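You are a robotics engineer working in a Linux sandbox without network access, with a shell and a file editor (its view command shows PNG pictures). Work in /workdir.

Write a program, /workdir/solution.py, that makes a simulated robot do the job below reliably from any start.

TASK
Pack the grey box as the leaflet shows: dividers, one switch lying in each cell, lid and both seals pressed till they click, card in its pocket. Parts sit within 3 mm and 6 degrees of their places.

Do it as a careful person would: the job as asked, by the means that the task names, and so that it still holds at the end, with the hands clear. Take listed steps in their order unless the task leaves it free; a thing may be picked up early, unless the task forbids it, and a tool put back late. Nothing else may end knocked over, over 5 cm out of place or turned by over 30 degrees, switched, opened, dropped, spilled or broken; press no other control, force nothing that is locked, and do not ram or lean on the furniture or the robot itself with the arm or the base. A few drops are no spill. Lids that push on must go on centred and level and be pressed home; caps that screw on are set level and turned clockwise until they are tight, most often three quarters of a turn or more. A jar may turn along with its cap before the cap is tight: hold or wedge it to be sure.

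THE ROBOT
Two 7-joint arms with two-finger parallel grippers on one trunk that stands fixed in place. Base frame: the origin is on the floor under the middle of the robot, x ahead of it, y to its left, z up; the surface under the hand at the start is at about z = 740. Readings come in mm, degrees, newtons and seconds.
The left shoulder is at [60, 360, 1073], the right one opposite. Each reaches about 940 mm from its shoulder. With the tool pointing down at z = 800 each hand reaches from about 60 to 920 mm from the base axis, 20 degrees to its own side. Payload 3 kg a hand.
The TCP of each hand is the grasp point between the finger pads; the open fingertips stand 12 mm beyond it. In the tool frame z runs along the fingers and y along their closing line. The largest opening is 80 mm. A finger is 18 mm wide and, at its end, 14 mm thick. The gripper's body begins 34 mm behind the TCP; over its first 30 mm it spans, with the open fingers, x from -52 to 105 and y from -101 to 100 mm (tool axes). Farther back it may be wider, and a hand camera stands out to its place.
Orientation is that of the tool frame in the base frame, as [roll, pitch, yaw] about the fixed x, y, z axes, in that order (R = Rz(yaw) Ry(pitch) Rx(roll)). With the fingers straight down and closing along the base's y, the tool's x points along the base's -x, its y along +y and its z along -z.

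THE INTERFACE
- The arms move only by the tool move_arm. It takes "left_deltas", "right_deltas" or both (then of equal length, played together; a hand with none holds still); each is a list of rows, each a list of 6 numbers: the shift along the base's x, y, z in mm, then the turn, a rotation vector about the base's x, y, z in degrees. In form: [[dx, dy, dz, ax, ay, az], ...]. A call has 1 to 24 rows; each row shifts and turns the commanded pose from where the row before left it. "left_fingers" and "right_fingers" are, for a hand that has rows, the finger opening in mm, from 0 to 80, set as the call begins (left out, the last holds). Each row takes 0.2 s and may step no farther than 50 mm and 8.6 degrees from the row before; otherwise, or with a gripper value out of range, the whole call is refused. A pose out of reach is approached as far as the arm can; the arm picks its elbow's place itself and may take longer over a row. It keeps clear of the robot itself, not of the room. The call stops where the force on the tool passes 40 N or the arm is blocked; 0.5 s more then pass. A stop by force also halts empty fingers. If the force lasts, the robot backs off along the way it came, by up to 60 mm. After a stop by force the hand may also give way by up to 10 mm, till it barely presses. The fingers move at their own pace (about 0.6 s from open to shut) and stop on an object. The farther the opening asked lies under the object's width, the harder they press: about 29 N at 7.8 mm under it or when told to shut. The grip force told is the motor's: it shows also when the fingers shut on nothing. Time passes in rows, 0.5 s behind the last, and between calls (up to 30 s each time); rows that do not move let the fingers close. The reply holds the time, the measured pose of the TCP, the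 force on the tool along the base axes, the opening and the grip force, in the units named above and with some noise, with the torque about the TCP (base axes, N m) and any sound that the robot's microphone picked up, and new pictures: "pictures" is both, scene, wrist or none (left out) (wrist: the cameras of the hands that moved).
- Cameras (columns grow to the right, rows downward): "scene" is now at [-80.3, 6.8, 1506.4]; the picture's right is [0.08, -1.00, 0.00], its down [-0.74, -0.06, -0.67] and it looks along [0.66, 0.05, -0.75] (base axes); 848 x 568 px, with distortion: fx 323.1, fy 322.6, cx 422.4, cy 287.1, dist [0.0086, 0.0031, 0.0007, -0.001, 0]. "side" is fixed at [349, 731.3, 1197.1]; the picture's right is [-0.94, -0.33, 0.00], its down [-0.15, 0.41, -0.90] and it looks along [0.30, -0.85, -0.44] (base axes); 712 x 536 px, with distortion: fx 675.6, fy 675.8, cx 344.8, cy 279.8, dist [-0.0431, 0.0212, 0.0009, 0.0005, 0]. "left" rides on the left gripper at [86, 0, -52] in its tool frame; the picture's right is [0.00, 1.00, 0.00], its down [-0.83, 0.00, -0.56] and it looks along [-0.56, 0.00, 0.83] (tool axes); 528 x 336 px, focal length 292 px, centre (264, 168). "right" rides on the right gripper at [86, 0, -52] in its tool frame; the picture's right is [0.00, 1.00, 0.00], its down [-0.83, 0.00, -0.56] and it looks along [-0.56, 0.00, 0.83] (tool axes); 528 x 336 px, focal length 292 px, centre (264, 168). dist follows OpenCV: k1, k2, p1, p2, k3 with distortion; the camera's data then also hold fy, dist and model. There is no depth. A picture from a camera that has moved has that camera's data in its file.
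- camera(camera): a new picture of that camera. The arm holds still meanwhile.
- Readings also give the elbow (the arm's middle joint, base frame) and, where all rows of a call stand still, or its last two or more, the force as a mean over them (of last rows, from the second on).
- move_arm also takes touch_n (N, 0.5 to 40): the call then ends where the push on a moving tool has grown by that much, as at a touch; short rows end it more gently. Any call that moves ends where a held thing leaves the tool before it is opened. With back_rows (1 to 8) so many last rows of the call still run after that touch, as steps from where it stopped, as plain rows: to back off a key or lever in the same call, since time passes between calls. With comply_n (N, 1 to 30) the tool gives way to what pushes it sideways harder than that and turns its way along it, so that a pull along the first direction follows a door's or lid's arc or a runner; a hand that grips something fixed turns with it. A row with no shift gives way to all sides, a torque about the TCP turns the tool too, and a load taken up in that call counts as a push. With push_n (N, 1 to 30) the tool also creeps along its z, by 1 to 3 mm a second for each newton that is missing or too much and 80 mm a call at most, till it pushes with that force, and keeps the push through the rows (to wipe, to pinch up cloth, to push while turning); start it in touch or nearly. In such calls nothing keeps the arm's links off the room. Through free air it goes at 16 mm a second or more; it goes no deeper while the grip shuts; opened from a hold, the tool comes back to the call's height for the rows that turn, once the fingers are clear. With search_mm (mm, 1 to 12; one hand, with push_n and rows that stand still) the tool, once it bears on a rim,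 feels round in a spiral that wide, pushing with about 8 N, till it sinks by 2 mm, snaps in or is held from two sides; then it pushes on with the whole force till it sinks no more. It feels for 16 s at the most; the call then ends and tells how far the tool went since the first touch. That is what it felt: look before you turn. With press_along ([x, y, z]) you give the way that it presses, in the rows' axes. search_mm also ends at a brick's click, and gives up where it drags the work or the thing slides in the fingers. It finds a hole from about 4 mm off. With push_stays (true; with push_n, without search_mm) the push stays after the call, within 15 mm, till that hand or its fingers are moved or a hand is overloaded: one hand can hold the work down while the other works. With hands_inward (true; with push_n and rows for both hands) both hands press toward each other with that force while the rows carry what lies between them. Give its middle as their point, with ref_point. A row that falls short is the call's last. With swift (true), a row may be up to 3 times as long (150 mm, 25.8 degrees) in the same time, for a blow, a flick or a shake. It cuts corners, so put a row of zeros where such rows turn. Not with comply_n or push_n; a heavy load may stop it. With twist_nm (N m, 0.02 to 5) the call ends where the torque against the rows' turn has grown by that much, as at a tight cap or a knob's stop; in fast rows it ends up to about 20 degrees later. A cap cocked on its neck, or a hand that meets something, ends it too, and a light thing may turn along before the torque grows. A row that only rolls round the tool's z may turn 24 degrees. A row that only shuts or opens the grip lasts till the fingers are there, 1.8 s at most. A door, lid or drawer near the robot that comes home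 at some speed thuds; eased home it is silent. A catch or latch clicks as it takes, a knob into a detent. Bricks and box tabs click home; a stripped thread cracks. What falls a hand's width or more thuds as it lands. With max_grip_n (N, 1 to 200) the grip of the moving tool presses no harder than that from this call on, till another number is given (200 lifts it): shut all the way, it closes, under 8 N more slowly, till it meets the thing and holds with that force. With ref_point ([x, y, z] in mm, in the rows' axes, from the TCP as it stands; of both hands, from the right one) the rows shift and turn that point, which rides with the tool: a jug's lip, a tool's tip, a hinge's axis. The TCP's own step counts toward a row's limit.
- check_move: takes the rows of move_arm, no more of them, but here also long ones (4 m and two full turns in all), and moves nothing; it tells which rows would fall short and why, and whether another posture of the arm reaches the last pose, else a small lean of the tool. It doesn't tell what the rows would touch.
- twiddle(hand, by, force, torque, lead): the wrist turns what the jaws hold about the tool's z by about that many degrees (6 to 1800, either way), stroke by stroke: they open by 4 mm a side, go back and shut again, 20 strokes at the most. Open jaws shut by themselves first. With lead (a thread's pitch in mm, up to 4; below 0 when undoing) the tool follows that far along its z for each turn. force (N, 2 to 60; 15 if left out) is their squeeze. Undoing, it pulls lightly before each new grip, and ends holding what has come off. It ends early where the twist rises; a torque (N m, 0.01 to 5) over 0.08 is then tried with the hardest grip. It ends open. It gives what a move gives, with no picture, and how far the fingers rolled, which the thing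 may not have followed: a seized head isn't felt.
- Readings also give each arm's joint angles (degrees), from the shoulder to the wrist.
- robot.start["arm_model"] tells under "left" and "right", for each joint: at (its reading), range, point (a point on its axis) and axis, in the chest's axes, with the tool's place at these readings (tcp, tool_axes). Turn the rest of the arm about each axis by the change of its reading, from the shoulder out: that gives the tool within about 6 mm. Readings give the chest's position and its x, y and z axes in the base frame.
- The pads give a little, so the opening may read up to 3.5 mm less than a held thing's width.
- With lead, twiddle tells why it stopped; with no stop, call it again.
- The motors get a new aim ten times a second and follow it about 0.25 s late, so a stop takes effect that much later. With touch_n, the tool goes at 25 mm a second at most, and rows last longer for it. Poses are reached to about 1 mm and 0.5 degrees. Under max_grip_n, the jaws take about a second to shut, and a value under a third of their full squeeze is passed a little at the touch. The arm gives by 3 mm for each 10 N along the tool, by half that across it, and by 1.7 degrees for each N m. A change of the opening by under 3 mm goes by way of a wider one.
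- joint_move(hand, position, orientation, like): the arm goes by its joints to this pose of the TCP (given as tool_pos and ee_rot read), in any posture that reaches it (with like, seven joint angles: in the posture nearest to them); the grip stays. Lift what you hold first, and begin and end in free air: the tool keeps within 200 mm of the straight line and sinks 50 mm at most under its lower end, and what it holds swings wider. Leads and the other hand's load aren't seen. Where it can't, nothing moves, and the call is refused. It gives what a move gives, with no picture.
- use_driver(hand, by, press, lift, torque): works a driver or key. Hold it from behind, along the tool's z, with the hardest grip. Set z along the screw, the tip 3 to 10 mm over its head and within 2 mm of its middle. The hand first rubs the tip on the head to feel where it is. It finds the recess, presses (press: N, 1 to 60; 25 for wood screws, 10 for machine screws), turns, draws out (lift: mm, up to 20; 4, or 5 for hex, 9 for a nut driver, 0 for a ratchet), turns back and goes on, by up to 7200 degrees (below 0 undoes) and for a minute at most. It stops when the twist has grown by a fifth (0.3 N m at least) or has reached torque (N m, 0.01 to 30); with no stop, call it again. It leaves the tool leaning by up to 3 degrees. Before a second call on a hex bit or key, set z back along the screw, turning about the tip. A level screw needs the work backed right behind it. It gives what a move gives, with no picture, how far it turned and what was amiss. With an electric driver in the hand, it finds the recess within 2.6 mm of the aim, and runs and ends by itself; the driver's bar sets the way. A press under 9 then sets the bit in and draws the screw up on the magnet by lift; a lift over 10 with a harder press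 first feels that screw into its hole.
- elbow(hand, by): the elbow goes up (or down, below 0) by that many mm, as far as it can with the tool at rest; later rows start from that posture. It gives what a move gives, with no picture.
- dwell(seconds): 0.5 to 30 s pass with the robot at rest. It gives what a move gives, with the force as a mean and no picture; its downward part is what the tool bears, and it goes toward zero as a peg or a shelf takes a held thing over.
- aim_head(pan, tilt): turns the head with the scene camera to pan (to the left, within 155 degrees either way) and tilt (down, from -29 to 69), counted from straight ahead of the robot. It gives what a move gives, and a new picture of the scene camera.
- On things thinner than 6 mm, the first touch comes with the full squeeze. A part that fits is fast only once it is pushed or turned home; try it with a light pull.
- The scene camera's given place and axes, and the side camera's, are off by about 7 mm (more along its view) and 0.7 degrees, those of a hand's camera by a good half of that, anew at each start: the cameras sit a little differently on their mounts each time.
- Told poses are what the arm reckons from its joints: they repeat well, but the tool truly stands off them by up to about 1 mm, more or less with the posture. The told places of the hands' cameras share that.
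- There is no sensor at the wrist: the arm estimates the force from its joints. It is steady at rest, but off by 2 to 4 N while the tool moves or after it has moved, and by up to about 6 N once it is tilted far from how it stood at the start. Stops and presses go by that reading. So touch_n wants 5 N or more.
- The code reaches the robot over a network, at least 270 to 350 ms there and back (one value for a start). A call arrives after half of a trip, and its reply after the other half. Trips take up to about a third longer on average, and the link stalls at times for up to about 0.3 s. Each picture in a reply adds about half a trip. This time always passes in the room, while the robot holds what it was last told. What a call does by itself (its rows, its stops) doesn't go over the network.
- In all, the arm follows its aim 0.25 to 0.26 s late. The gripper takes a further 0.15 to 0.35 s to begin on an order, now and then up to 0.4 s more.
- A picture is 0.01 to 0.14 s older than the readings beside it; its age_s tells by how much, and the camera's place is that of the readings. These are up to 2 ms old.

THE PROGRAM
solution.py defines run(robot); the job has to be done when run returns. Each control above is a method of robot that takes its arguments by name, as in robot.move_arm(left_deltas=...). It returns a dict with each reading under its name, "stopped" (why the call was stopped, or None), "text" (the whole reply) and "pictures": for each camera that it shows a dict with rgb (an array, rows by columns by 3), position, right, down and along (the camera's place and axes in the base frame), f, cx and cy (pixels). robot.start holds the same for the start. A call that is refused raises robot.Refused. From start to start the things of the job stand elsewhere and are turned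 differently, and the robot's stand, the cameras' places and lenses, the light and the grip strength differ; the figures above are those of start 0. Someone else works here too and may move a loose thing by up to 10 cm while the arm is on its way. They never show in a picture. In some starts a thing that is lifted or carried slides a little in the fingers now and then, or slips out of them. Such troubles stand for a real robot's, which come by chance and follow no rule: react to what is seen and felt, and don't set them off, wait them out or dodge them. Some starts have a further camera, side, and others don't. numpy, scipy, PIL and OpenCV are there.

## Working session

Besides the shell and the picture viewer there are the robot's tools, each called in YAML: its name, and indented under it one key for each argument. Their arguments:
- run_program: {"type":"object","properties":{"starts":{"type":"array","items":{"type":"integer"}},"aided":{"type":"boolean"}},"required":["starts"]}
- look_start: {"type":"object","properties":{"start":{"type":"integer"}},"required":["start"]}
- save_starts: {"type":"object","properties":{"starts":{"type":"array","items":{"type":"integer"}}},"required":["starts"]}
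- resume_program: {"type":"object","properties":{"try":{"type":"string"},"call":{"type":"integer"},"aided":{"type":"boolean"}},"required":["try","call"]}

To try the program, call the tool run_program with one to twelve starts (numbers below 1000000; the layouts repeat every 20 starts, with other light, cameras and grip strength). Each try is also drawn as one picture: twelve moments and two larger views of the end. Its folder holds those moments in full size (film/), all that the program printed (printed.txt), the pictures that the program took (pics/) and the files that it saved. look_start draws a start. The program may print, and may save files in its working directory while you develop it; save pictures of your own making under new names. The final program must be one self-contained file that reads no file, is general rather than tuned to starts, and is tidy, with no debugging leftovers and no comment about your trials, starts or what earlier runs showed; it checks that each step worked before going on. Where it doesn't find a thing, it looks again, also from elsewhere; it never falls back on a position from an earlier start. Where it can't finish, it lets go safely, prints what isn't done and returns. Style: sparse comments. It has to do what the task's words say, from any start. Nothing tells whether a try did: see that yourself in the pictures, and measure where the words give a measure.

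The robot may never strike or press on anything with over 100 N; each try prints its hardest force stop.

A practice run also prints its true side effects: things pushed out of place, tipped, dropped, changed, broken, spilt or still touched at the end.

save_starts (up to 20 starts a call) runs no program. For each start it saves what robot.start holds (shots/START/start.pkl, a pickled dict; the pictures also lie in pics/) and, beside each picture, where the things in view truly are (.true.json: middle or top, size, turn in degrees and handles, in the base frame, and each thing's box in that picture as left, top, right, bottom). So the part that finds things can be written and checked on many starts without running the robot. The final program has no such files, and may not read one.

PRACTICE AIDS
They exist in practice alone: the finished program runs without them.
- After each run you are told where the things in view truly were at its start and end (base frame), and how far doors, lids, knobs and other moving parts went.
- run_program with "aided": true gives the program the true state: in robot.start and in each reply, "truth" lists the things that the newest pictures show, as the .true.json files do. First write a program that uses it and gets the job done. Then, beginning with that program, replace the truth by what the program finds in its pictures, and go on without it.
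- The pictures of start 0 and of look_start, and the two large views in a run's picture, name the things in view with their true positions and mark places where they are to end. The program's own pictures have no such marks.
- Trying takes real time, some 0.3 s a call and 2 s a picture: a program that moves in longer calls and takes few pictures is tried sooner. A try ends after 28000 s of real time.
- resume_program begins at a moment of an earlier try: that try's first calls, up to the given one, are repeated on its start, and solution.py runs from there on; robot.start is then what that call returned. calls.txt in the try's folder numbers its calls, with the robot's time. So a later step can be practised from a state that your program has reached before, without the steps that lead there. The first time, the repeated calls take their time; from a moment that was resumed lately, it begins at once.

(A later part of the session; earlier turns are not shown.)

```bash
cd /workdir && cat src/a_geometry.py src/b_models.py src/c_vision.py
```

```text
"""Packs the switch box: dividers, six switches, lid, two seals and the kanban card.

Lengths are in mm, angles in degrees. A pose is a 4 x 4 matrix in the base frame.
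"""
import itertools
from collections import Counter, namedtuple
from contextlib import suppress
from functools import cache, cached_property

import cv2
import numpy as np
from scipy.ndimage import gaussian_filter1d
from scipy.optimize import least_squares, linear_sum_assignment
from scipy.spatial import ConvexHull
from scipy.spatial.transform import Rotation


# ---------------------------------------------------------------- poses

def shift(x=0.0, y=0.0, z=0.0):
    pose = np.eye(4)
    pose[:3, 3] = x, y, z
    return pose


def turn(x=0.0, y=0.0, z=0.0):
    pose = np.eye(4)
    pose[:3, :3] = cv2.Rodrigues(np.radians([x, y, z]))[0]
    return pose


def raised(pose, by):
    return shift(z=by) @ pose


def nudge(six):
    return shift(*six[:3]) @ turn(*six[3:])


def six_of(pose):
    return np.r_[pose[:3, 3], Rotation.from_matrix(pose[:3, :3]).as_rotvec(degrees=True)]


def inv(pose):
    return np.linalg.inv(pose)


def apply(pose, points):
    return np.asarray(points, float) @ pose[:3, :3].T + pose[:3, 3]


def yaw_of(pose):
    return np.degrees(np.arctan2(pose[1, 0], pose[0, 0]))


def tilt_of(pose):
    return np.degrees(np.arccos(np.clip(pose[2, 2], -1, 1)))


def levelled(pose, pivot):
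    """The pose turned upright about one of its own points."""
    return shift(*apply(pose, pivot)) @ turn(z=yaw_of(pose)) @ shift(*-np.array(pivot))


def wrap(angle, period=360):
    return (angle + period / 2) % period - period / 2


def norm(vectors):
    return np.linalg.norm(vectors, axis=-1)


def unit(vector):
    return vector / max(norm(vector), 1e-9)


def step_between(a, b):
    """The shift and the turn, both in base axes, that take pose a to pose b."""
    return np.r_[b[:3, 3] - a[:3, 3], Rotation.from_matrix(b[:3, :3] @ a[:3, :3].T).as_rotvec(degrees=True)]


def stepped(pose, step):
    moved = turn(*step[3:]) @ pose
    moved[:3, 3] = pose[:3, 3] + step[:3]
    return moved


# ---------------------------------------------------------------- shapes

class Solid:
    """A convex body of one colour, with sample points along its edges."""

    def __init__(self, corners, paint, spacing=2.5):
        self.corners, self.paint = np.array(corners, float), paint
        hull = ConvexHull(self.corners)
        self.area = hull.area
        self.planes = np.unique(hull.equations.round(5) + 0.0, axis=0)
        samples = []
        for face, others in enumerate(hull.neighbors):
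            for k, other in enumerate(others):
                first, second = hull.equations[[face, other], :3]
                if other < face or first @ second > 0.9999:
                    continue
                a, b = self.corners[np.delete(hull.simplices[face], k)]
                count = max(1, int(norm(b - a) / spacing))
                samples += [[a + (b - a) * (i + 0.5) / count, (b - a) / norm(b - a), first, second]
                            for i in range(count)]
        self.samples = np.array(samples)


def block(xs, ys, zs, paint, spacing=2.5):
    return Solid(list(itertools.product(xs, ys, zs)), paint, spacing)


def ring(centre, radius, axis, count=20):
    angles = (np.arange(count) + 0.5) * 2 * np.pi / count
    circle = np.c_[np.cos(angles), np.sin(angles)] * radius
    return np.insert(circle, axis, 0, axis=1) + centre


class Shape:
    """A union of solids. Lines are further closed outlines drawn on it, each with the normal of its face."""

    def __init__(self, solids, lines=()):
        self.solids, self.lines = solids, lines
        self.corners = np.vstack([s.corners for s in solids])
        self.middle = (self.corners.min(0) + self.corners.max(0)) / 2
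        self.radius = norm(self.corners - self.middle).max()
        self.planes = np.vstack([s.planes for s in solids])
        self.starts = np.cumsum([0] + [len(s.planes) for s in solids[:-1]])
        samples = np.vstack([s.samples for s in solids])
        paints = np.concatenate([[s.paint] * len(s.samples) for s in solids])
        point, _, first, second = samples.transpose(1, 0, 2)
        seam = np.zeros(len(point), bool)
        for a, b in ((first, second), (second, first)):
            onward = b - a * np.sum(a * b, 1, keepdims=True)
            seam |= self.clearance(point + 0.3 * onward / norm(onward)[:, None] - 0.02 * a) < 0
        samples, paints = list(samples[~seam]), list(paints[~seam])
        for outline, normal in lines:
            for a, b in zip(outline, np.roll(outline, 1, 0)):
                samples.append([(a + b) / 2, (b - a) / norm(b - a), normal, normal])
                paints.append('line')
        self.point, self.tangent, self.first, self.second = np.array(samples, float).transpose(1, 0, 2)
        self.paint = np.array(paints)
        self.crease = (np.sum(self.first * self.second, 1) < 0.8) & (self.paint != 'black') | (self.paint == 'line')

    def clearance(self, points):
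        """About how far each point is outside the shape; below zero inside."""
        heights = points @ self.planes[:, :3].T + self.planes[:, 3]
        return np.maximum.reduceat(heights, self.starts, axis=1).min(1)

    def hides(self, points, eye, margin=-0.05):
        """How much of the way from each point to the eye lies behind the shape, grown by margin; zero if none."""
        near = points @ self.planes[:, :3].T + self.planes[:, 3] - margin
        slope = eye @ self.planes[:, :3].T + self.planes[:, 3] - margin - near
        slope[np.abs(slope) < 1e-9] = 1e-9
        cross = -near / slope
        enter = np.maximum.reduceat(np.where(slope < 0, cross, 0), self.starts, axis=1).clip(0)
        leave = np.minimum.reduceat(np.where(slope > 0, cross, 1), self.starts, axis=1).clip(None, 1)
        return np.max(leave * (enter < leave), axis=1)

    def filling(self, dice, count):
        """Random points inside the shape, and the paint of each."""
        shares = np.array([solid.area for solid in self.solids])
        solids = np.repeat(self.solids, np.int32(count * shares / shares.sum() + 1))
        points = [dice.dirichlet([1.3 / len(s.corners)] * len(s.corners)) @ s.corners for s in solids]
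        return np.array(points), [s.paint for s in solids]

    def rests(self):
        """The turns in which the shape can lie on a level surface."""
        planes = np.unique(ConvexHull(self.corners).equations.round(4), axis=0)
        centre = np.average([s.corners.mean(0) for s in self.solids], 0, [s.area for s in self.solids])
        feet = centre - planes[:, :3] * (planes @ np.r_[centre, 1])[:, None]
        steady = planes[np.max(feet @ planes[:, :3].T + planes[:, 3], 1) < 0.5]
        return np.array([Rotation.align_vectors([(0, 0, -1)], [plane[:3]])[0].as_matrix() for plane in steady])

    def edges_from(self, eye):
        """Indices of the edge samples that show from the eye."""
        sight = eye - self.point
        first, second = np.sum(sight * self.first, 1) > 0, np.sum(sight * self.second, 1) > 0
        index = np.flatnonzero((first != second) | (first & second & self.crease))
        return index[self.hides(self.point[index], eye) <= 0]


def joined(base, bodies):
    """One shape made of a base and of others, each at its pose on it."""
    solids = [Solid(apply(pose, solid.corners), solid.paint) for shape, pose in bodies for solid in shape.solids]
    lines = [(apply(pose, outline), normal) for shape, pose in bodies for outline, normal in shape.lines]
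    return Shape(base.solids + solids, [*base.lines, *lines])


# ---------------------------------------------------------------- the parts, each about the middle of its foot

def box_shape():
    solids = [block((-95, 95), (-55, 55), (0, 4), 'grey'),
              block((-36.5, 36.5), (-64.3, -58), (1, 26.5), 'grey'),
              block((-36.5, 36.5), (-70, -68.5), (1, 18), 'grey')]
    for s in (1, -1):
        lug = [(s * x, y, z) for x, z in ((98, 12), (98, 33), (118, 33), (118, 26)) for y in (-13, 13)]
        solids += [block((-98, 98), (s * 55, s * 58), (0, 40), 'grey'),
                   block((s * 95, s * 98), (-55, 55), (0, 40), 'grey'),
                   block((s * 36.5, s * 40.5), (-70, -58), (1, 27.5), 'grey'),
                   Solid(lug, 'grey')]
    return Shape(solids, [(ring((x, 0, 33), 3.75, 2, 12), (0, 0, 1)) for x in (-110, 110)])


def divider_shape(half, slots, mouth):
    """A plate with slots that open at the height mouth and end half way up."""
    neck = mouth + np.sign(16 - mouth) * 3
    solids = [block((-half, half), (-1.5, 1.5), (16, 32 - mouth), 'pale', 1.5)]
    for low, high in zip([-half] + slots, slots + [half]):
        a, b = low in slots, high in slots
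        solids.append(Solid([(x, y, z) for gap, z in ((1.9, 16), (1.9, neck), (4.5, mouth))
                             for x in (low + a * gap, high - b * gap) for y in (-1.5, 1.5)], 'pale', 1.5))
    return Shape(solids)


def switch_shape():
    def turned(*rings):
        return Solid(np.vstack([ring((x, y, 11.1), radius, 1, 16) for x, y, radius in rings]), 'black', 1.5)

    return Shape([turned((-14, -9.8, 11.1), (-14, -2.4, 11.1), (14.5, -9.8, 10.5), (14.5, -2.4, 10.5)),
                  turned((-13.4, -9.8, 8.6), (-13.4, -12.3, 10.3), (-13.4, -17.7, 4.7)),
                  turned((-13.4, -17.7, 4.7), (-13.4, -21.2, 4.7)),
                  block((-20.1, -7.5), (-2.4, 21.1), (4.6, 17.6), 'white', 1.5),
                  block((-7.5, -4.6), (-2.4, 12.6), (4.6, 17.6), 'white', 1.5),
                  block((-4.6, 3.4), (-2.4, 15.2), (4.6, 17.6), 'white', 1.5)])


def lid_shape():
    solids = [block((-100.9, 100.9), (-60.95, 60.95), (0, 9.1), 'yellow'),
              block((-29.5, 29.5), (-4.75, 4.75), (9.1, 25), 'yellow')]
    solids += [block((s * 100.9, s * 118), (-13.1, 13.1), (0, 4.55), 'yellow') for s in (1, -1)]
    return Shape(solids, [(ring((x, 0, 4.55), 3.8, 2, 12), (0, 0, 1)) for x in (-110, 110)])


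def seal_shape():
    def turned(*rings):
        return Solid(np.vstack([ring((0, 0, z), radius, 2) for z, radius in rings]), 'red', 1.5)

    return Shape([turned((13, 6.85), (25, 6.85)), turned((0, 1.2), (3, 2.3), (13, 2.3))])


def finger_shape(opening):
    solids = []
    for s in (1, -1):
        pad = s * opening / 2
        solids += [block((-8.8, 8.8), (pad, pad + s * 14.6), (-8, TIP), 'black'),
                   Solid([(x * half, pad + s * y, z) for half, thick, z in ((8.8, 14.6, -8), (10.5, 28, -30), (10.5, 28, -45))
                          for x in (1, -1) for y in (0, thick)], 'white', 4)]
    return Shape(solids)


@cache
def hand_shape(opening):
    """The fingers, the gripper's body, the camera on its stalk and the wrist."""
    body = [(i * x, j * y, z) for x, y, z in ((21, 93, -34), (23, 102, -42), (26, 104, -100)) for i in (1, -1) for j in (1, -1)]
    wrist = np.vstack([ring((0, 0, z), radius, 2, 12) for z, radius in ((-45, 54), (-260, 66))])
    return Shape(finger_shape(opening).solids + [Solid(body, 'white', 8), Solid(wrist, 'white', 13),
                                                 block((72, 113), (-18, 18), (-90, -48), 'black', 8),
                                                 block((20, 72), (-18, 18), (-115, -60), 'black', 8)])


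def finger_marks(opening):
    """The white strips beside the pads, which the hand's camera always sees."""
    return Shape([block((8.49, 8.5), (s * (opening / 2 + 9.57), s * (opening / 2 + 14.57)), (-5.8, 9.83), 'white', 0.5)
                  for s in (1, -1)])


TABLE = 740.0
TIP = 10.5
DOWN = turn(y=180)
MOUNT = shift(86.3, 0, -52.1) @ turn(y=-34.2) @ turn(z=90)
BOX, SWITCH, LID, SEAL = box_shape(), switch_shape(), lid_shape(), seal_shape()
SHORT, LONG = divider_shape(54.5, [0], 32), divider_shape(94.5, [-32.17, 32.17], 0)
CARD = Shape([block((-36, 36), (-1, 1), (0, 50), 'pink', 1)])
RACK = Shape([block((-70, 70), (-9, 112), (0, 3), 'grey')])
RACK_ROWS = ((CARD, 0), (SHORT, 35), (SHORT, 69), (LONG, 103))
FULL_RACK = joined(RACK, [(shape, shift(0, behind, 3)) for shape, behind in RACK_ROWS])


# ---------------------------------------------------------------- seeing

def ramp(values, zero, one):
    return np.clip((values - zero) / (one - zero), 0, 1)


def paints_of(rgb):
    """How much each pixel looks like each paint, from 0 to 1."""
    rgb = cv2.GaussianBlur(rgb, (0, 0), 0.7)
    logs = np.log(rgb + 8)
    green, blue = logs[..., 1] - logs[..., 0], logs[..., 2] - logs[..., 0]
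    light = rgb.mean(2)
    table = ramp(blue, 0.3, 0.45) * ramp(blue - green, -0.08, 0)
    bright = (table > 0.9) & (light > 0.5 * np.median(light))
    shade = light / (cv2.medianBlur(np.uint8(light), 81) + 1.0)
    light /= np.median(light[bright] if bright.mean() > 0.05 else light)
    plain = ramp(abs(blue), 0.42, 0.27) * ramp(abs(green), 0.3, 0.2)
    return {'blue': table * ramp(light, 0.35, 0.5),
            'black': ramp(light, 0.6, 0.4) * np.float32(ramp(shade, 0.8, 0.6)),
            'white': plain * ramp(light, 0.6, 1.1),
            'pale': plain * ramp(light, 0.6, 1.1),
            'grey': plain * ramp(light, 0.2, 0.35) * ramp(light, 1.7, 1.3),
            'yellow': ramp(blue - green, -0.25, -0.45) * ramp(abs(green + 0.25), 0.35, 0.25),
            'red': ramp(green, -0.35, -0.55) * ramp(blue, -0.3, -0.5) * ramp(blue - green, -0.5, -0.3),
            'pink': ramp(green, -0.12, -0.27) * ramp(blue - green, -0.06, 0.03) * ramp(blue, -0.75, -0.55)}


def sample(image, pixels, outside=0.0, how=cv2.INTER_LINEAR):
    return cv2.remap(image, pixels.astype(np.float32), None, how, borderValue=outside)


class View:
    """A picture of a hand's camera."""

    def __init__(self, arm, picture):
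        self.arm, self.opening = arm, arm.opening
        self.focal, self.centre = picture['f'], np.array([picture['cx'], picture['cy']]) - 0.5
        axes = Rotation.from_matrix(np.c_[picture['right'], picture['down'], picture['along']]).as_matrix()
        self.tool = arm.pose.copy()
        self.tool[:3, :3] = axes @ MOUNT[:3, :3].T
        rgb = picture['rgb'].astype(np.float32)
        self.size = np.array(rgb.shape[1::-1])
        self.colours = cv2.GaussianBlur(cv2.cvtColor(rgb, cv2.COLOR_RGB2YCrCb), (0, 0), 0.6)
        self.paints = paints_of(rgb)
        self.fingers = (finger_shape(self.opening), self.tool)

    @property
    def camera(self):
        return self.tool @ self.arm.mount

    @property
    def eye(self):
        return self.camera[:3, 3]

    @property
    def field(self):
        """The middle and the radius of the patch of table that the picture shows well."""
        return self.onto(apply(self.camera, (0, 0, 100)), TABLE), 1.1 * (self.eye[2] - TABLE)

    def lens(self, points):
        return points[..., :2] / np.maximum(points[..., 2:], 1) * self.focal + self.centre

    def project(self, points):
        return self.lens(apply(inv(self.camera), points))

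    def onto(self, points, height):
        """Where the lines of sight through the points meet a level plane."""
< truncated lines 349-355 >
... in np.argsort(-stats[:, 4])[1:4] if stats[k, 4] > 60]
        return [self.onto(apply(self.camera, ray), height) for ray in rays]

    def shows(self, points, border=4):
        pixels = self.project(points)
        return ((pixels > border) & (pixels < self.size - border)).all(-1)

    def covered(self, bodies, grow=7):
        mask = np.zeros(self.size[::-1], np.uint8)
        for shape, pose in bodies:
            for solid in shape.solids:
                fill(mask, self.project(apply(pose, solid.corners)), 1)
        return cv2.dilate(mask, np.ones((grow, grow))) > 0


def fill(image, points, value):
    cv2.fillConvexPoly(image, cv2.convexHull(np.int32(np.clip(points, -4000, 4000) * 8)), value, shift=3)


def matches(view, shape, poses, radius, blinds):
    """Slides the painted outline of a shape over the picture. Gives (score, pose) for the best places."""
    middle = apply(poses[0], shape.middle)
    cell = max(shape.radius / 22, radius / 150)
    outlines = []
    for pose in poses:
        solids = sorted(shape.solids, key=lambda s: -norm(apply(pose, s.corners.mean(0)) - view.eye))
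        outlines.append([(s.paint, (view.onto(apply(pose, s.corners), middle[2]) - middle)[:, :2] / cell) for s in solids])
    half = min(int(max(abs(points).max() for outline in outlines for _, points in outline)), 60) + 5
    span = int(radius / cell) + 1
    ticks = np.arange(-half - span, half + span + 1) * cell
    pixels = view.project(middle + np.dstack([*np.meshgrid(ticks, ticks), np.zeros((len(ticks),) * 2)]))
    hidden = view.covered([view.fingers, *blinds], 3)
    names = sorted({s.paint for s in shape.solids})
    seen = [sample(np.where(hidden, 0.3, view.paints[name]), pixels, 0.3) for name in names]
    scores = []
    for outline in outlines:
        labels = np.zeros((2 * half + 1,) * 2, np.uint8)
        for paint, points in outline:
            fill(labels, points + half, names.index(paint) + 1)
        around = cv2.dilate(labels, np.ones((7, 7))) > 0
        score = 0
        for label, image in enumerate(seen, 1):
            inside, outside = labels == label, around & (labels != label)
            weights = np.float32(inside / max(inside.sum(), 1) - outside / max(outside.sum(), 1))
            score = score + cv2.matchTemplate(image, weights, cv2.TM_CCORR) / len(names)
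        scores.append(score)
    best, which = np.max(scores, 0), np.argmax(scores, 0)
    found = []
    while len(found) < 14 and best.max() > 0.25:
        row, column = np.unravel_index(best.argmax(), best.shape)
        found.append((best.max(), shift((column - span) * cell, (row - span) * cell) @ poses[which[row, column]]))
        cv2.circle(best, (int(column), int(row)), int(shape.radius / cell), 0, -1)
    return found


def search(view, shape, rest, near, radius, blinds=()):
    """Places within radius of near where the picture looks like the shape, resting on the table as given."""
    def turned(place, step):
        spin = [0] if shape is SEAL and abs(rest[2, 2]) > 0.99 else np.arange(0, 360, step)
        centred = shift(*-apply(rest, shape.middle)[:2]) @ rest
        return [shift(place[0], place[1], view.arm.table) @ turn(z=yaw) @ centred for yaw in spin]

    found = []
    for _, rough in matches(view, shape, turned(near, 15), radius, blinds):
        found += matches(view, shape, turned(apply(rough, shape.middle), 5), shape.radius / 3, blinds)[:1]
    return sorted(found, key=lambda entry: -entry[0])


class Outline:
    """The samples on a shape's edges that show in a view."""

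    def __init__(self, view, shape, pose, blinds):
        index = shape.edges_from(apply(inv(pose), view.eye))
        index = index[view.shows(apply(pose, shape.point[index]))]
        for blind, place in blinds:
            local = inv(place)
            index = index[blind.hides(apply(local @ pose, shape.point[index]), apply(local, view.eye), 0.8) <= 0]
        self.view, self.points = view, shape.point[index]
        self.pixels = view.project(apply(pose, self.points))
        along = view.project(apply(pose, self.points + 0.1 * shape.tangent[index])) - self.pixels
        self.along = along / np.maximum(norm(along), 1e-9)[:, None]
        self.across = self.along[:, ::-1] * (1, -1)

    def drift(self, in_camera):
        """How far the edges would move, in pixels, were the shape at this pose in the camera's frame."""
        return np.sum((self.view.lens(apply(in_camera, self.points)) - self.pixels) * self.across, 1)

    def colours(self, steps):
        lines = self.pixels[:, None] + self.across[:, None] * steps[:, None]
        return sum(sample(self.view.colours, np.clip(lines + self.along[:, None] * k, 2, self.view.size - 3),
                          how=cv2.INTER_CUBIC) for k in (-1, 0, 1)) / 3


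class Fit:
    """Moves a shape until its edges lie on those in the views.

    spread is how far the pose may be off, as shifts and turns in the axes of frame.
    support is the share of the shape's visible edges that the pictures bear out.
    """

    def __init__(self, views, shape, pose, spread, blinds=(), frame=None, on_fingers=False):
        self.shape = shape
        self.sights = [(view, blinds if on_fingers else [view.fingers, *blinds]) for view in views]
        frame = shift(*apply(pose, shape.middle)) if frame is None else frame
        self.moved = lambda x: frame @ nudge(x) @ inv(frame) @ pose
        self.spread, self.x = np.array(spread, float), np.zeros(6)
        self.pose, self.support = pose, 0.0
        dice = np.random.default_rng(0)
        for scale in (1, 0.25, 0, 0, 0):
            if not self.trace():
                return
            self.x += self.leap(dice, scale) if scale else self.polish()
            self.pose = self.moved(self.x)
        if self.trace():
            self.snap()
            self.support = float(np.mean(self.weight * ramp(abs(self.offset), 1.6, 0.8)))

    @property
    def evidence(self):
        return self.count * (self.support - 0.35)

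    def trace(self):
        outlines = [Outline(view, self.shape, self.pose, blinds) for view, blinds in self.sights]
        self.outlines = [outline for outline in outlines if len(outline.points)]
        self.count = sum(len(outline.points) for outline in outlines)
        if self.count < 12:
            return False
        poses = [self.moved(self.x + step) for step in np.eye(6) * 0.01]
        self.rates = np.hstack([[o.drift(inv(o.view.camera) @ pose) for pose in poses] for o in self.outlines]).T / 0.01
        return True

    def profiles(self, reach):
        """The contrast across each edge in half-pixel steps, and the same with only its peaks left."""
        steps = np.arange(-2 * reach - 1, 2 * reach + 2) / 2
        colours = np.vstack([outline.colours(steps) for outline in self.outlines])
        contrast = norm(colours[:, 2:] - colours[:, :-2])
        peaks = (contrast >= np.roll(contrast, 1, 1)) & (contrast > np.roll(contrast, -1, 1))
        peaks[:, [0, -1]] = False
        return steps[1:-1], contrast, contrast * peaks

    def leap(self, dice, scale):
        """The best of many random steps, narrowed down in rounds."""
        reach = int(np.clip(1.5 * scale * np.max(abs(self.rates) @ self.spread), 4, 60))
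        peaks = ramp(self.profiles(reach)[2], 3, 14)
        ranges = 3 * np.linalg.svd(self.rates * self.spread, compute_uv=False) / np.sqrt(self.count)
        best = np.zeros((12, 6))
        for width in scale * np.array([1, 0.4, 0.15]):
            tries = np.vstack([best, np.repeat(best, 120, 0) + dice.uniform(-1.5, 1.5, (1440, 6)) * self.spread * width])
            blur = max(1.2, 1.3 * np.max((np.cumprod(ranges * width) / 1000) ** (1 / np.arange(1, 7))))
            strength = np.minimum(gaussian_filter1d(peaks, blur, axis=1) * blur * 2.5, 1)
            columns = np.clip(np.int32(2 * (tries @ self.rates.T + reach) + 0.5), 0, 4 * reach)
            score = strength[np.arange(self.count), columns].mean(1)
            best = tries[np.argsort(0.004 * norm((self.x + tries) / self.spread) ** 2 - score)[:12]]
        return best[0]

    def snap(self):
        steps, contrast, peaks = self.profiles(3)
        best = np.clip(np.argmax(np.minimum(peaks, 14) * np.exp(-steps ** 2 / 4), 1), 1, len(steps) - 2)
        before, at, after = (contrast[np.arange(self.count), best + k] for k in (-1, 0, 1))
        self.offset = steps[best] + np.clip((before - after) / np.minimum(before - 2 * at + after, -1e-6), -1, 1) / 4
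        self.weight = ramp(peaks[np.arange(self.count), best], 2.5, 7)

    def polish(self):
        self.snap()
        step = np.zeros(6)
        for _ in range(4):
            trust = self.weight / (1 + ((self.offset - self.rates @ step) / 0.5) ** 2) * min(2, 150 / self.count)
            weighted = self.rates.T * trust
            step = np.linalg.solve(weighted @ self.rates + np.diag(self.spread ** -2),
                                   weighted @ self.offset - self.x / self.spread ** 2)
        return step

    def misses(self, mount, pose):
        """How far the matched edges would be off, in pixels, with this camera mount and this pose."""
        drift = np.concatenate([o.drift(inv(o.view.tool @ mount) @ pose) for o in self.outlines])
        return self.weight * (drift - self.offset)


def calibrate(arm, views, fits):
    """Finds how the camera sits on the hand from views of the box and the fingers. Gives the box's pose."""
    start = shift(*fits[0].pose[:2, 3], TABLE) @ turn(z=yaw_of(fits[0].pose))

    def misses(x, marks):
        spread = (3, 3, 6, 0.5, 0.5, 0.5, 50, 50, 1 if marks else 0.1, 0.01, 0.01, 50)
        mount = MOUNT @ nudge(x[:6])
        return np.concatenate([fit.misses(mount, start @ nudge(x[6:])) for fit in fits] + [x / spread]
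                              + [m.misses(mount, view.tool) for m, view in zip(marks, views) if m.support > 0.6])

    x = least_squares(misses, np.zeros(12), loss='soft_l1', args=([],)).x
    arm.mount = MOUNT @ nudge(x[:6])
    marks = [Fit([v], finger_marks(v.opening), v.tool, (0.7, 0.7, 3, 0.1, 0.1, 0.1), on_fingers=True) for v in views]
    note('marks', [(round(m.support, 2), m.x[:3]) for m in marks])  # dev
    for loss in ('soft_l1', 'cauchy'):
        x = least_squares(misses, x, loss=loss, args=(marks,)).x
    arm.mount, arm.table = MOUNT @ nudge(x[:6]), TABLE + x[8]
    return start @ shift(*x[6:9]) @ turn(z=x[11])


def votes(view, paints, voxels, bodies, clutter):
    """For each paint and voxel, how much the view speaks for (up to 1) or against (down to -2) a thing there."""
    rays = np.dstack([*np.meshgrid(*map(np.arange, view.size)), np.full(view.size[::-1], view.focal)]) - (*view.centre, 0)
    ground = view.onto(apply(view.camera, rays), TABLE)
    cover = np.zeros(view.size[::-1], np.float32)
    for shape, pose in [view.fingers, *bodies]:
        mask = view.covered([(shape, pose)])
        behind = shape.hides(apply(inv(pose), ground[mask]), apply(inv(pose), view.eye), 0.5)
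        cover[mask] = np.maximum(cover[mask], behind * (view.eye[2] - TABLE))
    alike = view.covered([(shape, pose) for shape, pose in bodies if shape.solids[0].paint in paints]) | clutter(ground)
    pixels = view.project(voxels).reshape(len(voxels), -1, 2)
    shown = voxels[..., 2] > TABLE - 2 + sample(cover, pixels, 1000, cv2.INTER_NEAREST).reshape(voxels.shape[:3])
    total = sum(view.paints[paint] for paint in paints)
    maps = [np.minimum(3 * (0.4 * view.paints[paint] + 0.6 * total) - 2, np.float32(~alike)) for paint in paints]
    return np.array([sample(image, pixels).reshape(shown.shape) * shown for image in maps]) - 0.1 * ~shown


def evolve(score, turns, middles, spread, dice):
    """Improves many poses by random steps that shrink. Gives the best that differ, each with its score."""
    for count, scale in zip(np.geomspace(300, 40, 24).astype(int), np.geomspace(0.3, 0.015, 24)):
        best = np.repeat(np.argsort(-score(turns, middles))[:count], 30)
        steps = dice.normal(size=(len(best), 6)) * spread * scale * np.tile(np.linspace(0, 1, 30), count)[:, None]
        turns, middles = Rotation.from_rotvec(steps[:, 3:]).as_matrix() @ turns[best], middles[best] + steps[:, :3]
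        best = score(turns, middles).reshape(count, 30).argmax(1) + 30 * np.arange(count)
        turns, middles = turns[best], middles[best]
    found, scores = [], score(turns, middles)
    for k in np.argsort(-scores):
        pose = shift(*middles[k])
        pose[:3, :3] = turns[k]
        if scores[k] > 0 and all(norm(step_between(pose, other)) > 10 for _, other in found):
            found.append((scores[k], pose))
    return found[:8]


def locate(views, shape, near, radius, bodies, clutter):
    """Looks for a shape that may lie any way up, also on or against other things. Gives a merit and a fit."""
    cell = max(1.8, shape.radius / 35)
    corner = np.array([near[0] - radius, near[1] - radius, TABLE - cell])
    size = np.int32(np.array([2 * radius, 2 * radius, 70 + shape.radius / 2]) / cell)
    voxels = corner + cell * np.moveaxis(np.indices(size), 0, -1)
    dice = np.random.default_rng(0)
    points, paints = shape.filling(dice, 120)
    names, layer = np.unique(paints, return_inverse=True)
    field = np.mean([votes(view, names, voxels, bodies, clutter) for view in views], axis=0)
    field[:, [0, -1]] = field[:, :, [0, -1]] = field[..., [0, -1]] = -1
    odds = field.max(0).clip(0).ravel() ** 4
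    if not odds.any():
        return 0, None

    def score(turns, middles):
        index = np.int32((middles[:, None] + (points - shape.middle) @ turns.swapaxes(1, 2) - corner) / cell + 0.5)
        return field[(layer, *np.moveaxis(index.clip(0, size - 1), -1, 0))].mean(1)

    def checked(bonus, centred):
        fit = Fit(views, shape, centred @ shift(*-shape.middle), (2, 2, 2, 6, 6, 6), bodies)
        fit = Fit(views, shape, fit.pose, (1, 1, 1, 3, 3, 3), bodies)
        return fit.support + bonus, fit

    rests = shape.rests()
    lying = Rotation.from_euler('z', dice.uniform(0, 7, (20000, 1))).as_matrix() @ dice.choice(rests, 20000)
    found = []
    for turns, tilts in ((lying, 0), (Rotation.from_quat(dice.normal(size=(30000, 4))).as_matrix(), 1)):
        middles = dice.choice(voxels.reshape(-1, 3), len(turns), p=odds / odds.sum())
        middles -= np.einsum('nij,nj->ni', turns, dice.choice(points, len(turns)) - shape.middle)
        guesses = evolve(score, turns, middles, [shape.radius / 2.5] * 3 + [tilts, tilts, 1], dice)
        found += [checked(rating / 2 - 0.1 * tilts, pose) for rating, pose in guesses]
    merit, fit = max(found, key=lambda entry: entry[0], default=(0, None))
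    if fit:
        found += [checked(merit - fit.support, fit.pose @ shift(*shape.middle) @ turn(*half)) for half in 180 * np.eye(3)]
    note('locate', [(round(float(m), 2), round(f.support, 2), f.count) for m, f in sorted(found, key=lambda e: -e[0])[:4]])  # dev
    return max(found, key=lambda entry: entry[0], default=(0, None))
```

```bash
cd /workdir && cat src/d_arm.py src/e_kinds.py
```

```text
# ---------------------------------------------------------------- an arm

class Trouble(Exception):
    """A step did not go as it should."""


def upright(x, y, z, heading=0.0):
    return shift(x, y, z) @ turn(z=heading) @ DOWN


def lean_of(pose):
    """The shortest turn that takes straight down to the tool's z."""
    return unit(np.cross((0, 0, -1), pose[:3, 2])) * (180 - tilt_of(pose))


class Arm:
    def __init__(self, robot, side):
        self.robot, self.side = robot, side
        self.sign = 1 if side == 'left' else -1
        self.shoulder = np.array([60, 360 * self.sign, 1073])
        self.mount, self.table = MOUNT, TABLE
        self.load, self.clicked = None, False
        self.read(robot.start)
        self.aim, self.easy_joints = self.pose, self.joints

    def read(self, reply):
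        self.pose = shift(*reply[f'{self.side}_tool_pos'])
        self.pose[:3, :3] = Rotation.from_euler('xyz', reply[f'{self.side}_ee_rot'], degrees=True).as_matrix()
        self.opening, self.joints = reply[f'{self.side}_opening'], list(reply[f'{self.side}_joint angles'])
        self.force = np.array(reply[f'{self.side}_wrist_force'])
        self.clicked |= any(sound in str(reply.get('heard')) for sound in ('snap', 'click'))

    def twist(self, pose):
        """The tool's heading, counted so that the wrist can turn there, and how far that is from mid-range."""
        out = pose[:3, 3] - self.shoulder
        middle = np.degrees(np.arctan2(out[1], out[0])) - 45 * self.sign
        off = wrap(yaw_of(turn(*-lean_of(pose)) @ pose @ DOWN) - middle)
        return middle + off, abs(off)

    def path(self, start, goal, pace=45.0, swing=8.0):
        a, b = (np.r_[pose[:3, 3], lean_of(pose), self.twist(pose)[0]] for pose in (start, goal))
        count = int(max(norm((b - a)[:3]) / pace, norm((b - a)[3:]) / swing) + 0.999999)
        return [shift(*p[:3]) @ turn(*p[3:6]) @ turn(z=p[6]) @ DOWN for p in np.linspace(a, b, count + 1)]

    def rows(self, goals, *speeds):
        paths = [self.path(a, b, *speeds) for a, b in zip((self.aim,) + goals, goals)]
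        return [step_between(a, b).tolist() for path in paths for a, b in zip(path, path[1:])]

    def go(self, *goals, pace=45.0, rest=0, fingers=None, look=False, **options):
        rows = self.rows(goals, pace) + [[0] * 6] * (rest + look) or [[0] * 6]
        if fingers is not None:
            options[f'{self.side}_fingers'] = float(fingers)
        for first in range(0, len(rows), 24):
            if look and first + 24 >= len(rows):
                options['pictures'] = 'wrist'
            reply = self.robot.move_arm(**{f'{self.side}_deltas': rows[first:first + 24]}, **options)
            self.read(reply)
            short = any('out of reach' in key for key in reply)
            if reply['stopped'] or short:
                break
        self.aim = goals[-1] if goals else self.aim
        lag = step_between(self.aim, self.pose)
        if reply['stopped'] or norm(lag[:3]) > 2.5:
            self.aim = stepped(self.aim, lag * (1, 1, 1, 0, 0, 0))
        if norm(lag[3:]) > 1.2:
            self.aim = stepped(self.aim, lag * (0, 0, 0, 1, 1, 1))
        if self.load:
            self.load.pose = self.pose @ inv(self.load.grasp)
            if self.opening < self.load.width / 4:
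                self.load = None
                raise Trouble('a part slipped out of the fingers')
        if reply['stopped'] and not {'touch_n', 'push_n'} & set(options):
            raise Trouble(reply['stopped'])
        if short and not look and norm(lag) > 3:
            raise Trouble(f'the {self.side} arm fell short')
        return reply

    def look(self, *goals, **options):
        return View(self, self.go(*goals, look=True, **options)['pictures'][self.side])

    def way(self, goal, height):
        """Up, across and down, so that the tool travels at least this high over the table."""
        level = max(self.table + height, min(self.aim[2, 3], goal[2, 3]))
        return [raised(pose, max(0, level - pose[2, 3])) for pose in (self.aim, goal)] + [goal]

    def feel(self, *goals, force=7.0, pace=5.0):
        """A slow move that ends at a touch; tells whether it did. The next move makes up for the arm's lag."""
        touched = self.go(*goals, pace=pace, touch_n=force)['stopped'] is not None
        if touched: note('   feel', touched, step_between(goals[-1], self.pose), self.force)  # dev
        self.aim = stepped(self.aim, step_between(self.aim, self.pose) * (0.5, 0.5, 0.5, 0, 0, 0))
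        return touched

    def grip(self, opening, force=200):
        self.go(fingers=min(opening, 80), max_grip_n=force)
        return self.opening

    def release(self, room=10.0):
        self.load = None
        self.grip(self.opening + room)

    def press(self, force):
        """Pushes down and takes off the sideways force that this raises.

        Beyond the 30 N that can be asked for, the arm's give of 0.3 mm a newton makes up the rest.
        """
        if force <= 30:
            self.go(rest=6, push_n=force, press_along=[0, 0, -1])
        deeper = np.clip(0.3 * (force - norm(self.force)), 0, 1.5) if force > 30 else 0
        if force > 12:
            self.go(shift(*0.13 * self.force[:2], -deeper) @ self.aim, rest=3)
        note('   press', force, self.pose[:3, 3], self.force, self.clicked)  # dev

    def click(self, forces):
        """Presses harder and harder until a click has been heard, then eases off."""
        for force in itertools.takewhile(lambda _: not self.clicked, forces):
            self.press(force)
        self.press(4)
        return self.clicked

    def unwind(self):
        """Brings the elbow, which wanders in wide turns of the wrist, back over the arm."""
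        angles = Rotation.from_matrix(self.aim[:3, :3]).as_euler('xyz', degrees=True)
        with suppress(self.robot.Refused):
            self.read(self.robot.joint_move(hand=self.side, position=self.aim[:3, 3].tolist(),
                                            orientation=angles.tolist(), like=self.easy_joints))
        note('UNWIND', self.side, self.joints, step_between(self.aim, self.pose))  # dev

    def strain(self, pose):
        """A cost that grows toward the end of the arm's reach and of the wrist's turn."""
        axis = pose[:3, 2]
        flange = pose[:3, 3] - 207 * axis - self.shoulder
        along = flange @ axis
        stretch = np.hypot(along, norm(flange - along * axis) - 88)
        twist = self.twist(pose)[1]
        if not 240 < stretch < 716 or twist > 157:
            return np.inf
        return 7 * ramp(stretch, 630, 716) ** 2 + 3 * ramp(twist, 100, 157) ** 2 + stretch / 500

    def reaches(self, *goals):
        reply = self.robot.check_move(**{f'{self.side}_deltas': self.rows(goals, 300, 80)[:24]})
        if f'{self.side} hand would fall short' in reply: note('   check', reply.get(f'{self.side} hand would fall short'))  # dev
        return f'{self.side} hand would fall short' not in reply


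# ---------------------------------------------------------------- how the parts are held and where they go

# grasp is the tool's pose in the part's frame, width what lies between the pads and room how much wider they open.
# tip is how the part tips as the fingers shut on it.
Hold = namedtuple('Hold', 'grasp width cost room tip', defaults=[0.0, 10.0, np.eye(4)])
Slot = namedtuple('Slot', 'step kind places')


def pinches(point, frames, pitches, width, cost=0.0, back=6.0, room=10.0):
    """Holds that close along the y of each frame, pitched about it, with the TCP that far back from the point."""
    return [Hold(shift(*point) @ frame @ DOWN @ turn(y=pitch) @ shift(z=-back), width, cost, room)
            for frame in frames for pitch in pitches]


def rocked(angle, y, z):
    """A switch tipped about a line along its cover, which lets the fingers clear the wall of its cell."""
    return shift(0, y, z) @ turn(x=-angle) @ shift(0, -y, -z)


class Kind:
    """A part goes into the box in one of its grasps; the other holds serve to bring it into a better place first.

    It is lowered by way of the stages, each a shift along its x and a height over its seat.
    presses are the forces to try, if it has to click.
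    """

    def __init__(self, name, shape, grasps, others, stages, presses=()):
        self.name, self.shape, self.grasps, self.stages, self.presses = name, shape, grasps, stages, presses
        self.racked, self.stands = shape in (SHORT, LONG, CARD), shape not in (SEAL, CARD)
        self.holds = grasps + [hold for hold in others if
                               hand_shape(hold.width + 2).clearance(apply(inv(hold.grasp), shape.point)).min() > 0]
        ticks = [np.linspace(-half, half, int(half / 2) + 2) for half in shape.corners[:, :2].max(0)]
        self.footprint = np.array(list(itertools.product(*ticks, [0])))

    def fits(self, grasp):
        """Whether the part can go into the box as it is held."""
        steps = np.array([step_between(hold.grasp, grasp) for hold in self.grasps])
        return np.any((norm(steps[:, :3]) < 5) & (norm(steps[:, 3:]) < 5.5))

    def tidied(self, pose, box):
        """Of the poses that look alike, the one that suits the holds and places; upright if it nearly is."""
        if self.shape is SEAL:
            pose = pose @ turn(z=np.degrees(np.arctan2(pose[2, 1], pose[2, 0])))
        if self.racked:
            pose = max((pose @ way for way in ALONG_Y), key=lambda turned: turned[:3, 0] @ box[:3, 0])
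        return levelled(pose, self.shape.middle) if tilt_of(pose) < 4 else pose


AHEAD, ABOUT = [np.eye(4)], [turn(z=180)]
ALONG_Y, ALONG_X = AHEAD + ABOUT, [turn(z=90), turn(z=-90)]
ALONG_Z, ANY_SIDE = [turn(x=90), turn(x=-90)], [turn(z=yaw) for yaw in range(0, 360, 15)]
STRAIGHT, LEANING, ROUND = (0, 10, -10), (20, -20, 30, -30, 40, -40), range(0, 360, 15)


def divider_kind(name, shape, off, pitches):
    grasps = pinches((-off, 0, 24), AHEAD, pitches, 3) + pinches((off, 0, 24), ABOUT, pitches, 3)
    others = []
    for x in np.array([-1, -0.4, 0.4, 1]) * shape.corners[:, 0].max() * 0.8:
        others += pinches((x, 0, 16), ALONG_Y, ROUND, 3, cost=1, back=13)
        others += pinches((x, 0, 16), ALONG_Z, (0, 180), 32, cost=3, back=TIP, room=8)
    return Kind(name, shape, grasps, others, ((0, 48), (0, 39), (0, 33), (2, 32.5), (-2, 31.5), (0, 30), (0, -3)))


def switch_kind():
    grasps = pinches((14.5, -6.1, 19), AHEAD, STRAIGHT, 7.4) + pinches((14.5, -6.1, 19), ABOUT, STRAIGHT, 7.4, cost=3)
    grasps += [hold._replace(room=room, cost=hold.cost + 7 - room / 2, tip=rocked(angle, -6.1, 17)) for hold in grasps
               for angle, room in ((0, 6), (6, 6), (8, 4.5), (10, 10), (-10, 10), (-6, 6))]
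    others = (pinches((14.5, -6.1, 19), ALONG_Y, LEANING, 7.4, cost=1, back=4)
              + pinches((14.5, -6.1, 11.1), ALONG_Y, ROUND, 7.4, cost=1, back=12)
              + pinches((-8.35, 8, 11.1), ALONG_X, ROUND, 23.5, cost=1, back=8)
              + pinches((-13.8, 11, 11.1), ALONG_Z, ROUND, 13, cost=2, back=8)
              + pinches((6, -6.1, 11.1), ALONG_Z, ROUND, 21.6, cost=3, back=8)
              + pinches((0, -6.1, 11.1), ALONG_X, ROUND, 49.4, cost=5, back=7))
    return Kind('switch', SWITCH, grasps, others, ((0, 46), (0, 40), (0, 15), (0, 0)))


SHORT_DIVIDER = divider_kind('short divider', SHORT, 16, STRAIGHT + LEANING[:2])
LONG_DIVIDER = divider_kind('long divider', LONG, 12, STRAIGHT)
DOOR_SWITCH = switch_kind()
BOX_LID = Kind('lid', LID, pinches((0, 0, 17), ALONG_Y, STRAIGHT + LEANING[:2], 9.8),
               pinches((0, 0, 19), ALONG_Y, LEANING[2:], 9.8),
               ((0, 28), (0, 18), (0, 10), (0, 4)), (20, 27, 30, 33, 35, 37))
PUSH_SEAL = Kind('seal', SEAL, pinches((0, 0, 21.5), ANY_SIDE, STRAIGHT + LEANING[:4], 13.2),
                 pinches((0, 0, 2.5), ALONG_Y, ROUND, 4.6, back=7)
                 + pinches((0, 0, 20), ALONG_Y, ROUND, 13.2, cost=1, back=7),
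                 ((0, 28), (0, 22), (0, 16), (0, 4)), (7, 10, 14, 18))
KANBAN = Kind('card', CARD, pinches((0, 0, 46), ALONG_Y, STRAIGHT, 1.5),
              [hold for point in itertools.product((-27, 27), [0], (9, 41)) for hold in pinches(point, ALONG_Y, ROUND, 1.5, 1)]
              + pinches((0, 0, 11), ALONG_X, (90, -90), 72, cost=4, back=TIP, room=8),
              ((0, 46), (0, 36), (0, 27), (0, 18), (0, 0)))


def slots(step, kind, points, turns):
    return [Slot(step, kind, [shift(*point) @ way for way in turns]) for point in points]


LEAFLET = (slots('the short dividers', SHORT_DIVIDER, [(x, 0, 4) for x in (-32.17, 32.17)], ALONG_X)
           + slots('the long divider', LONG_DIVIDER, [(0, 0, 4)], AHEAD)
           + slots('the back row of switches', DOOR_SWITCH, [(x, 28.25, 4) for x in (-64.33, 0, 64.33)], AHEAD)
           + slots('the front row of switches', DOOR_SWITCH, [(x, -28.25, 4) for x in (-64.33, 0, 64.33)], AHEAD)
           + slots('the lid', BOX_LID, [(0, 0, 33.6)], ALONG_Y)
           + slots('the seals', PUSH_SEAL, [(x, 0, 25.2) for x in (-110, 110)], ANY_SIDE[::2])
           + slots('the card', KANBAN, [(0, -66.4, 4)], AHEAD))


class Part:
    """grasp is the tool's pose in the part's frame while it is held; place is its pose in the box's once packed."""

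    def __init__(self, kind, pose):
        self.kind, self.shape, self.pose = kind, kind.shape, pose
        self.grasp = self.width = self.slot = self.place = None
        self.tried, self.corrections = [], 0

    @property
    def middle(self):
        return apply(self.pose, self.shape.middle)
```

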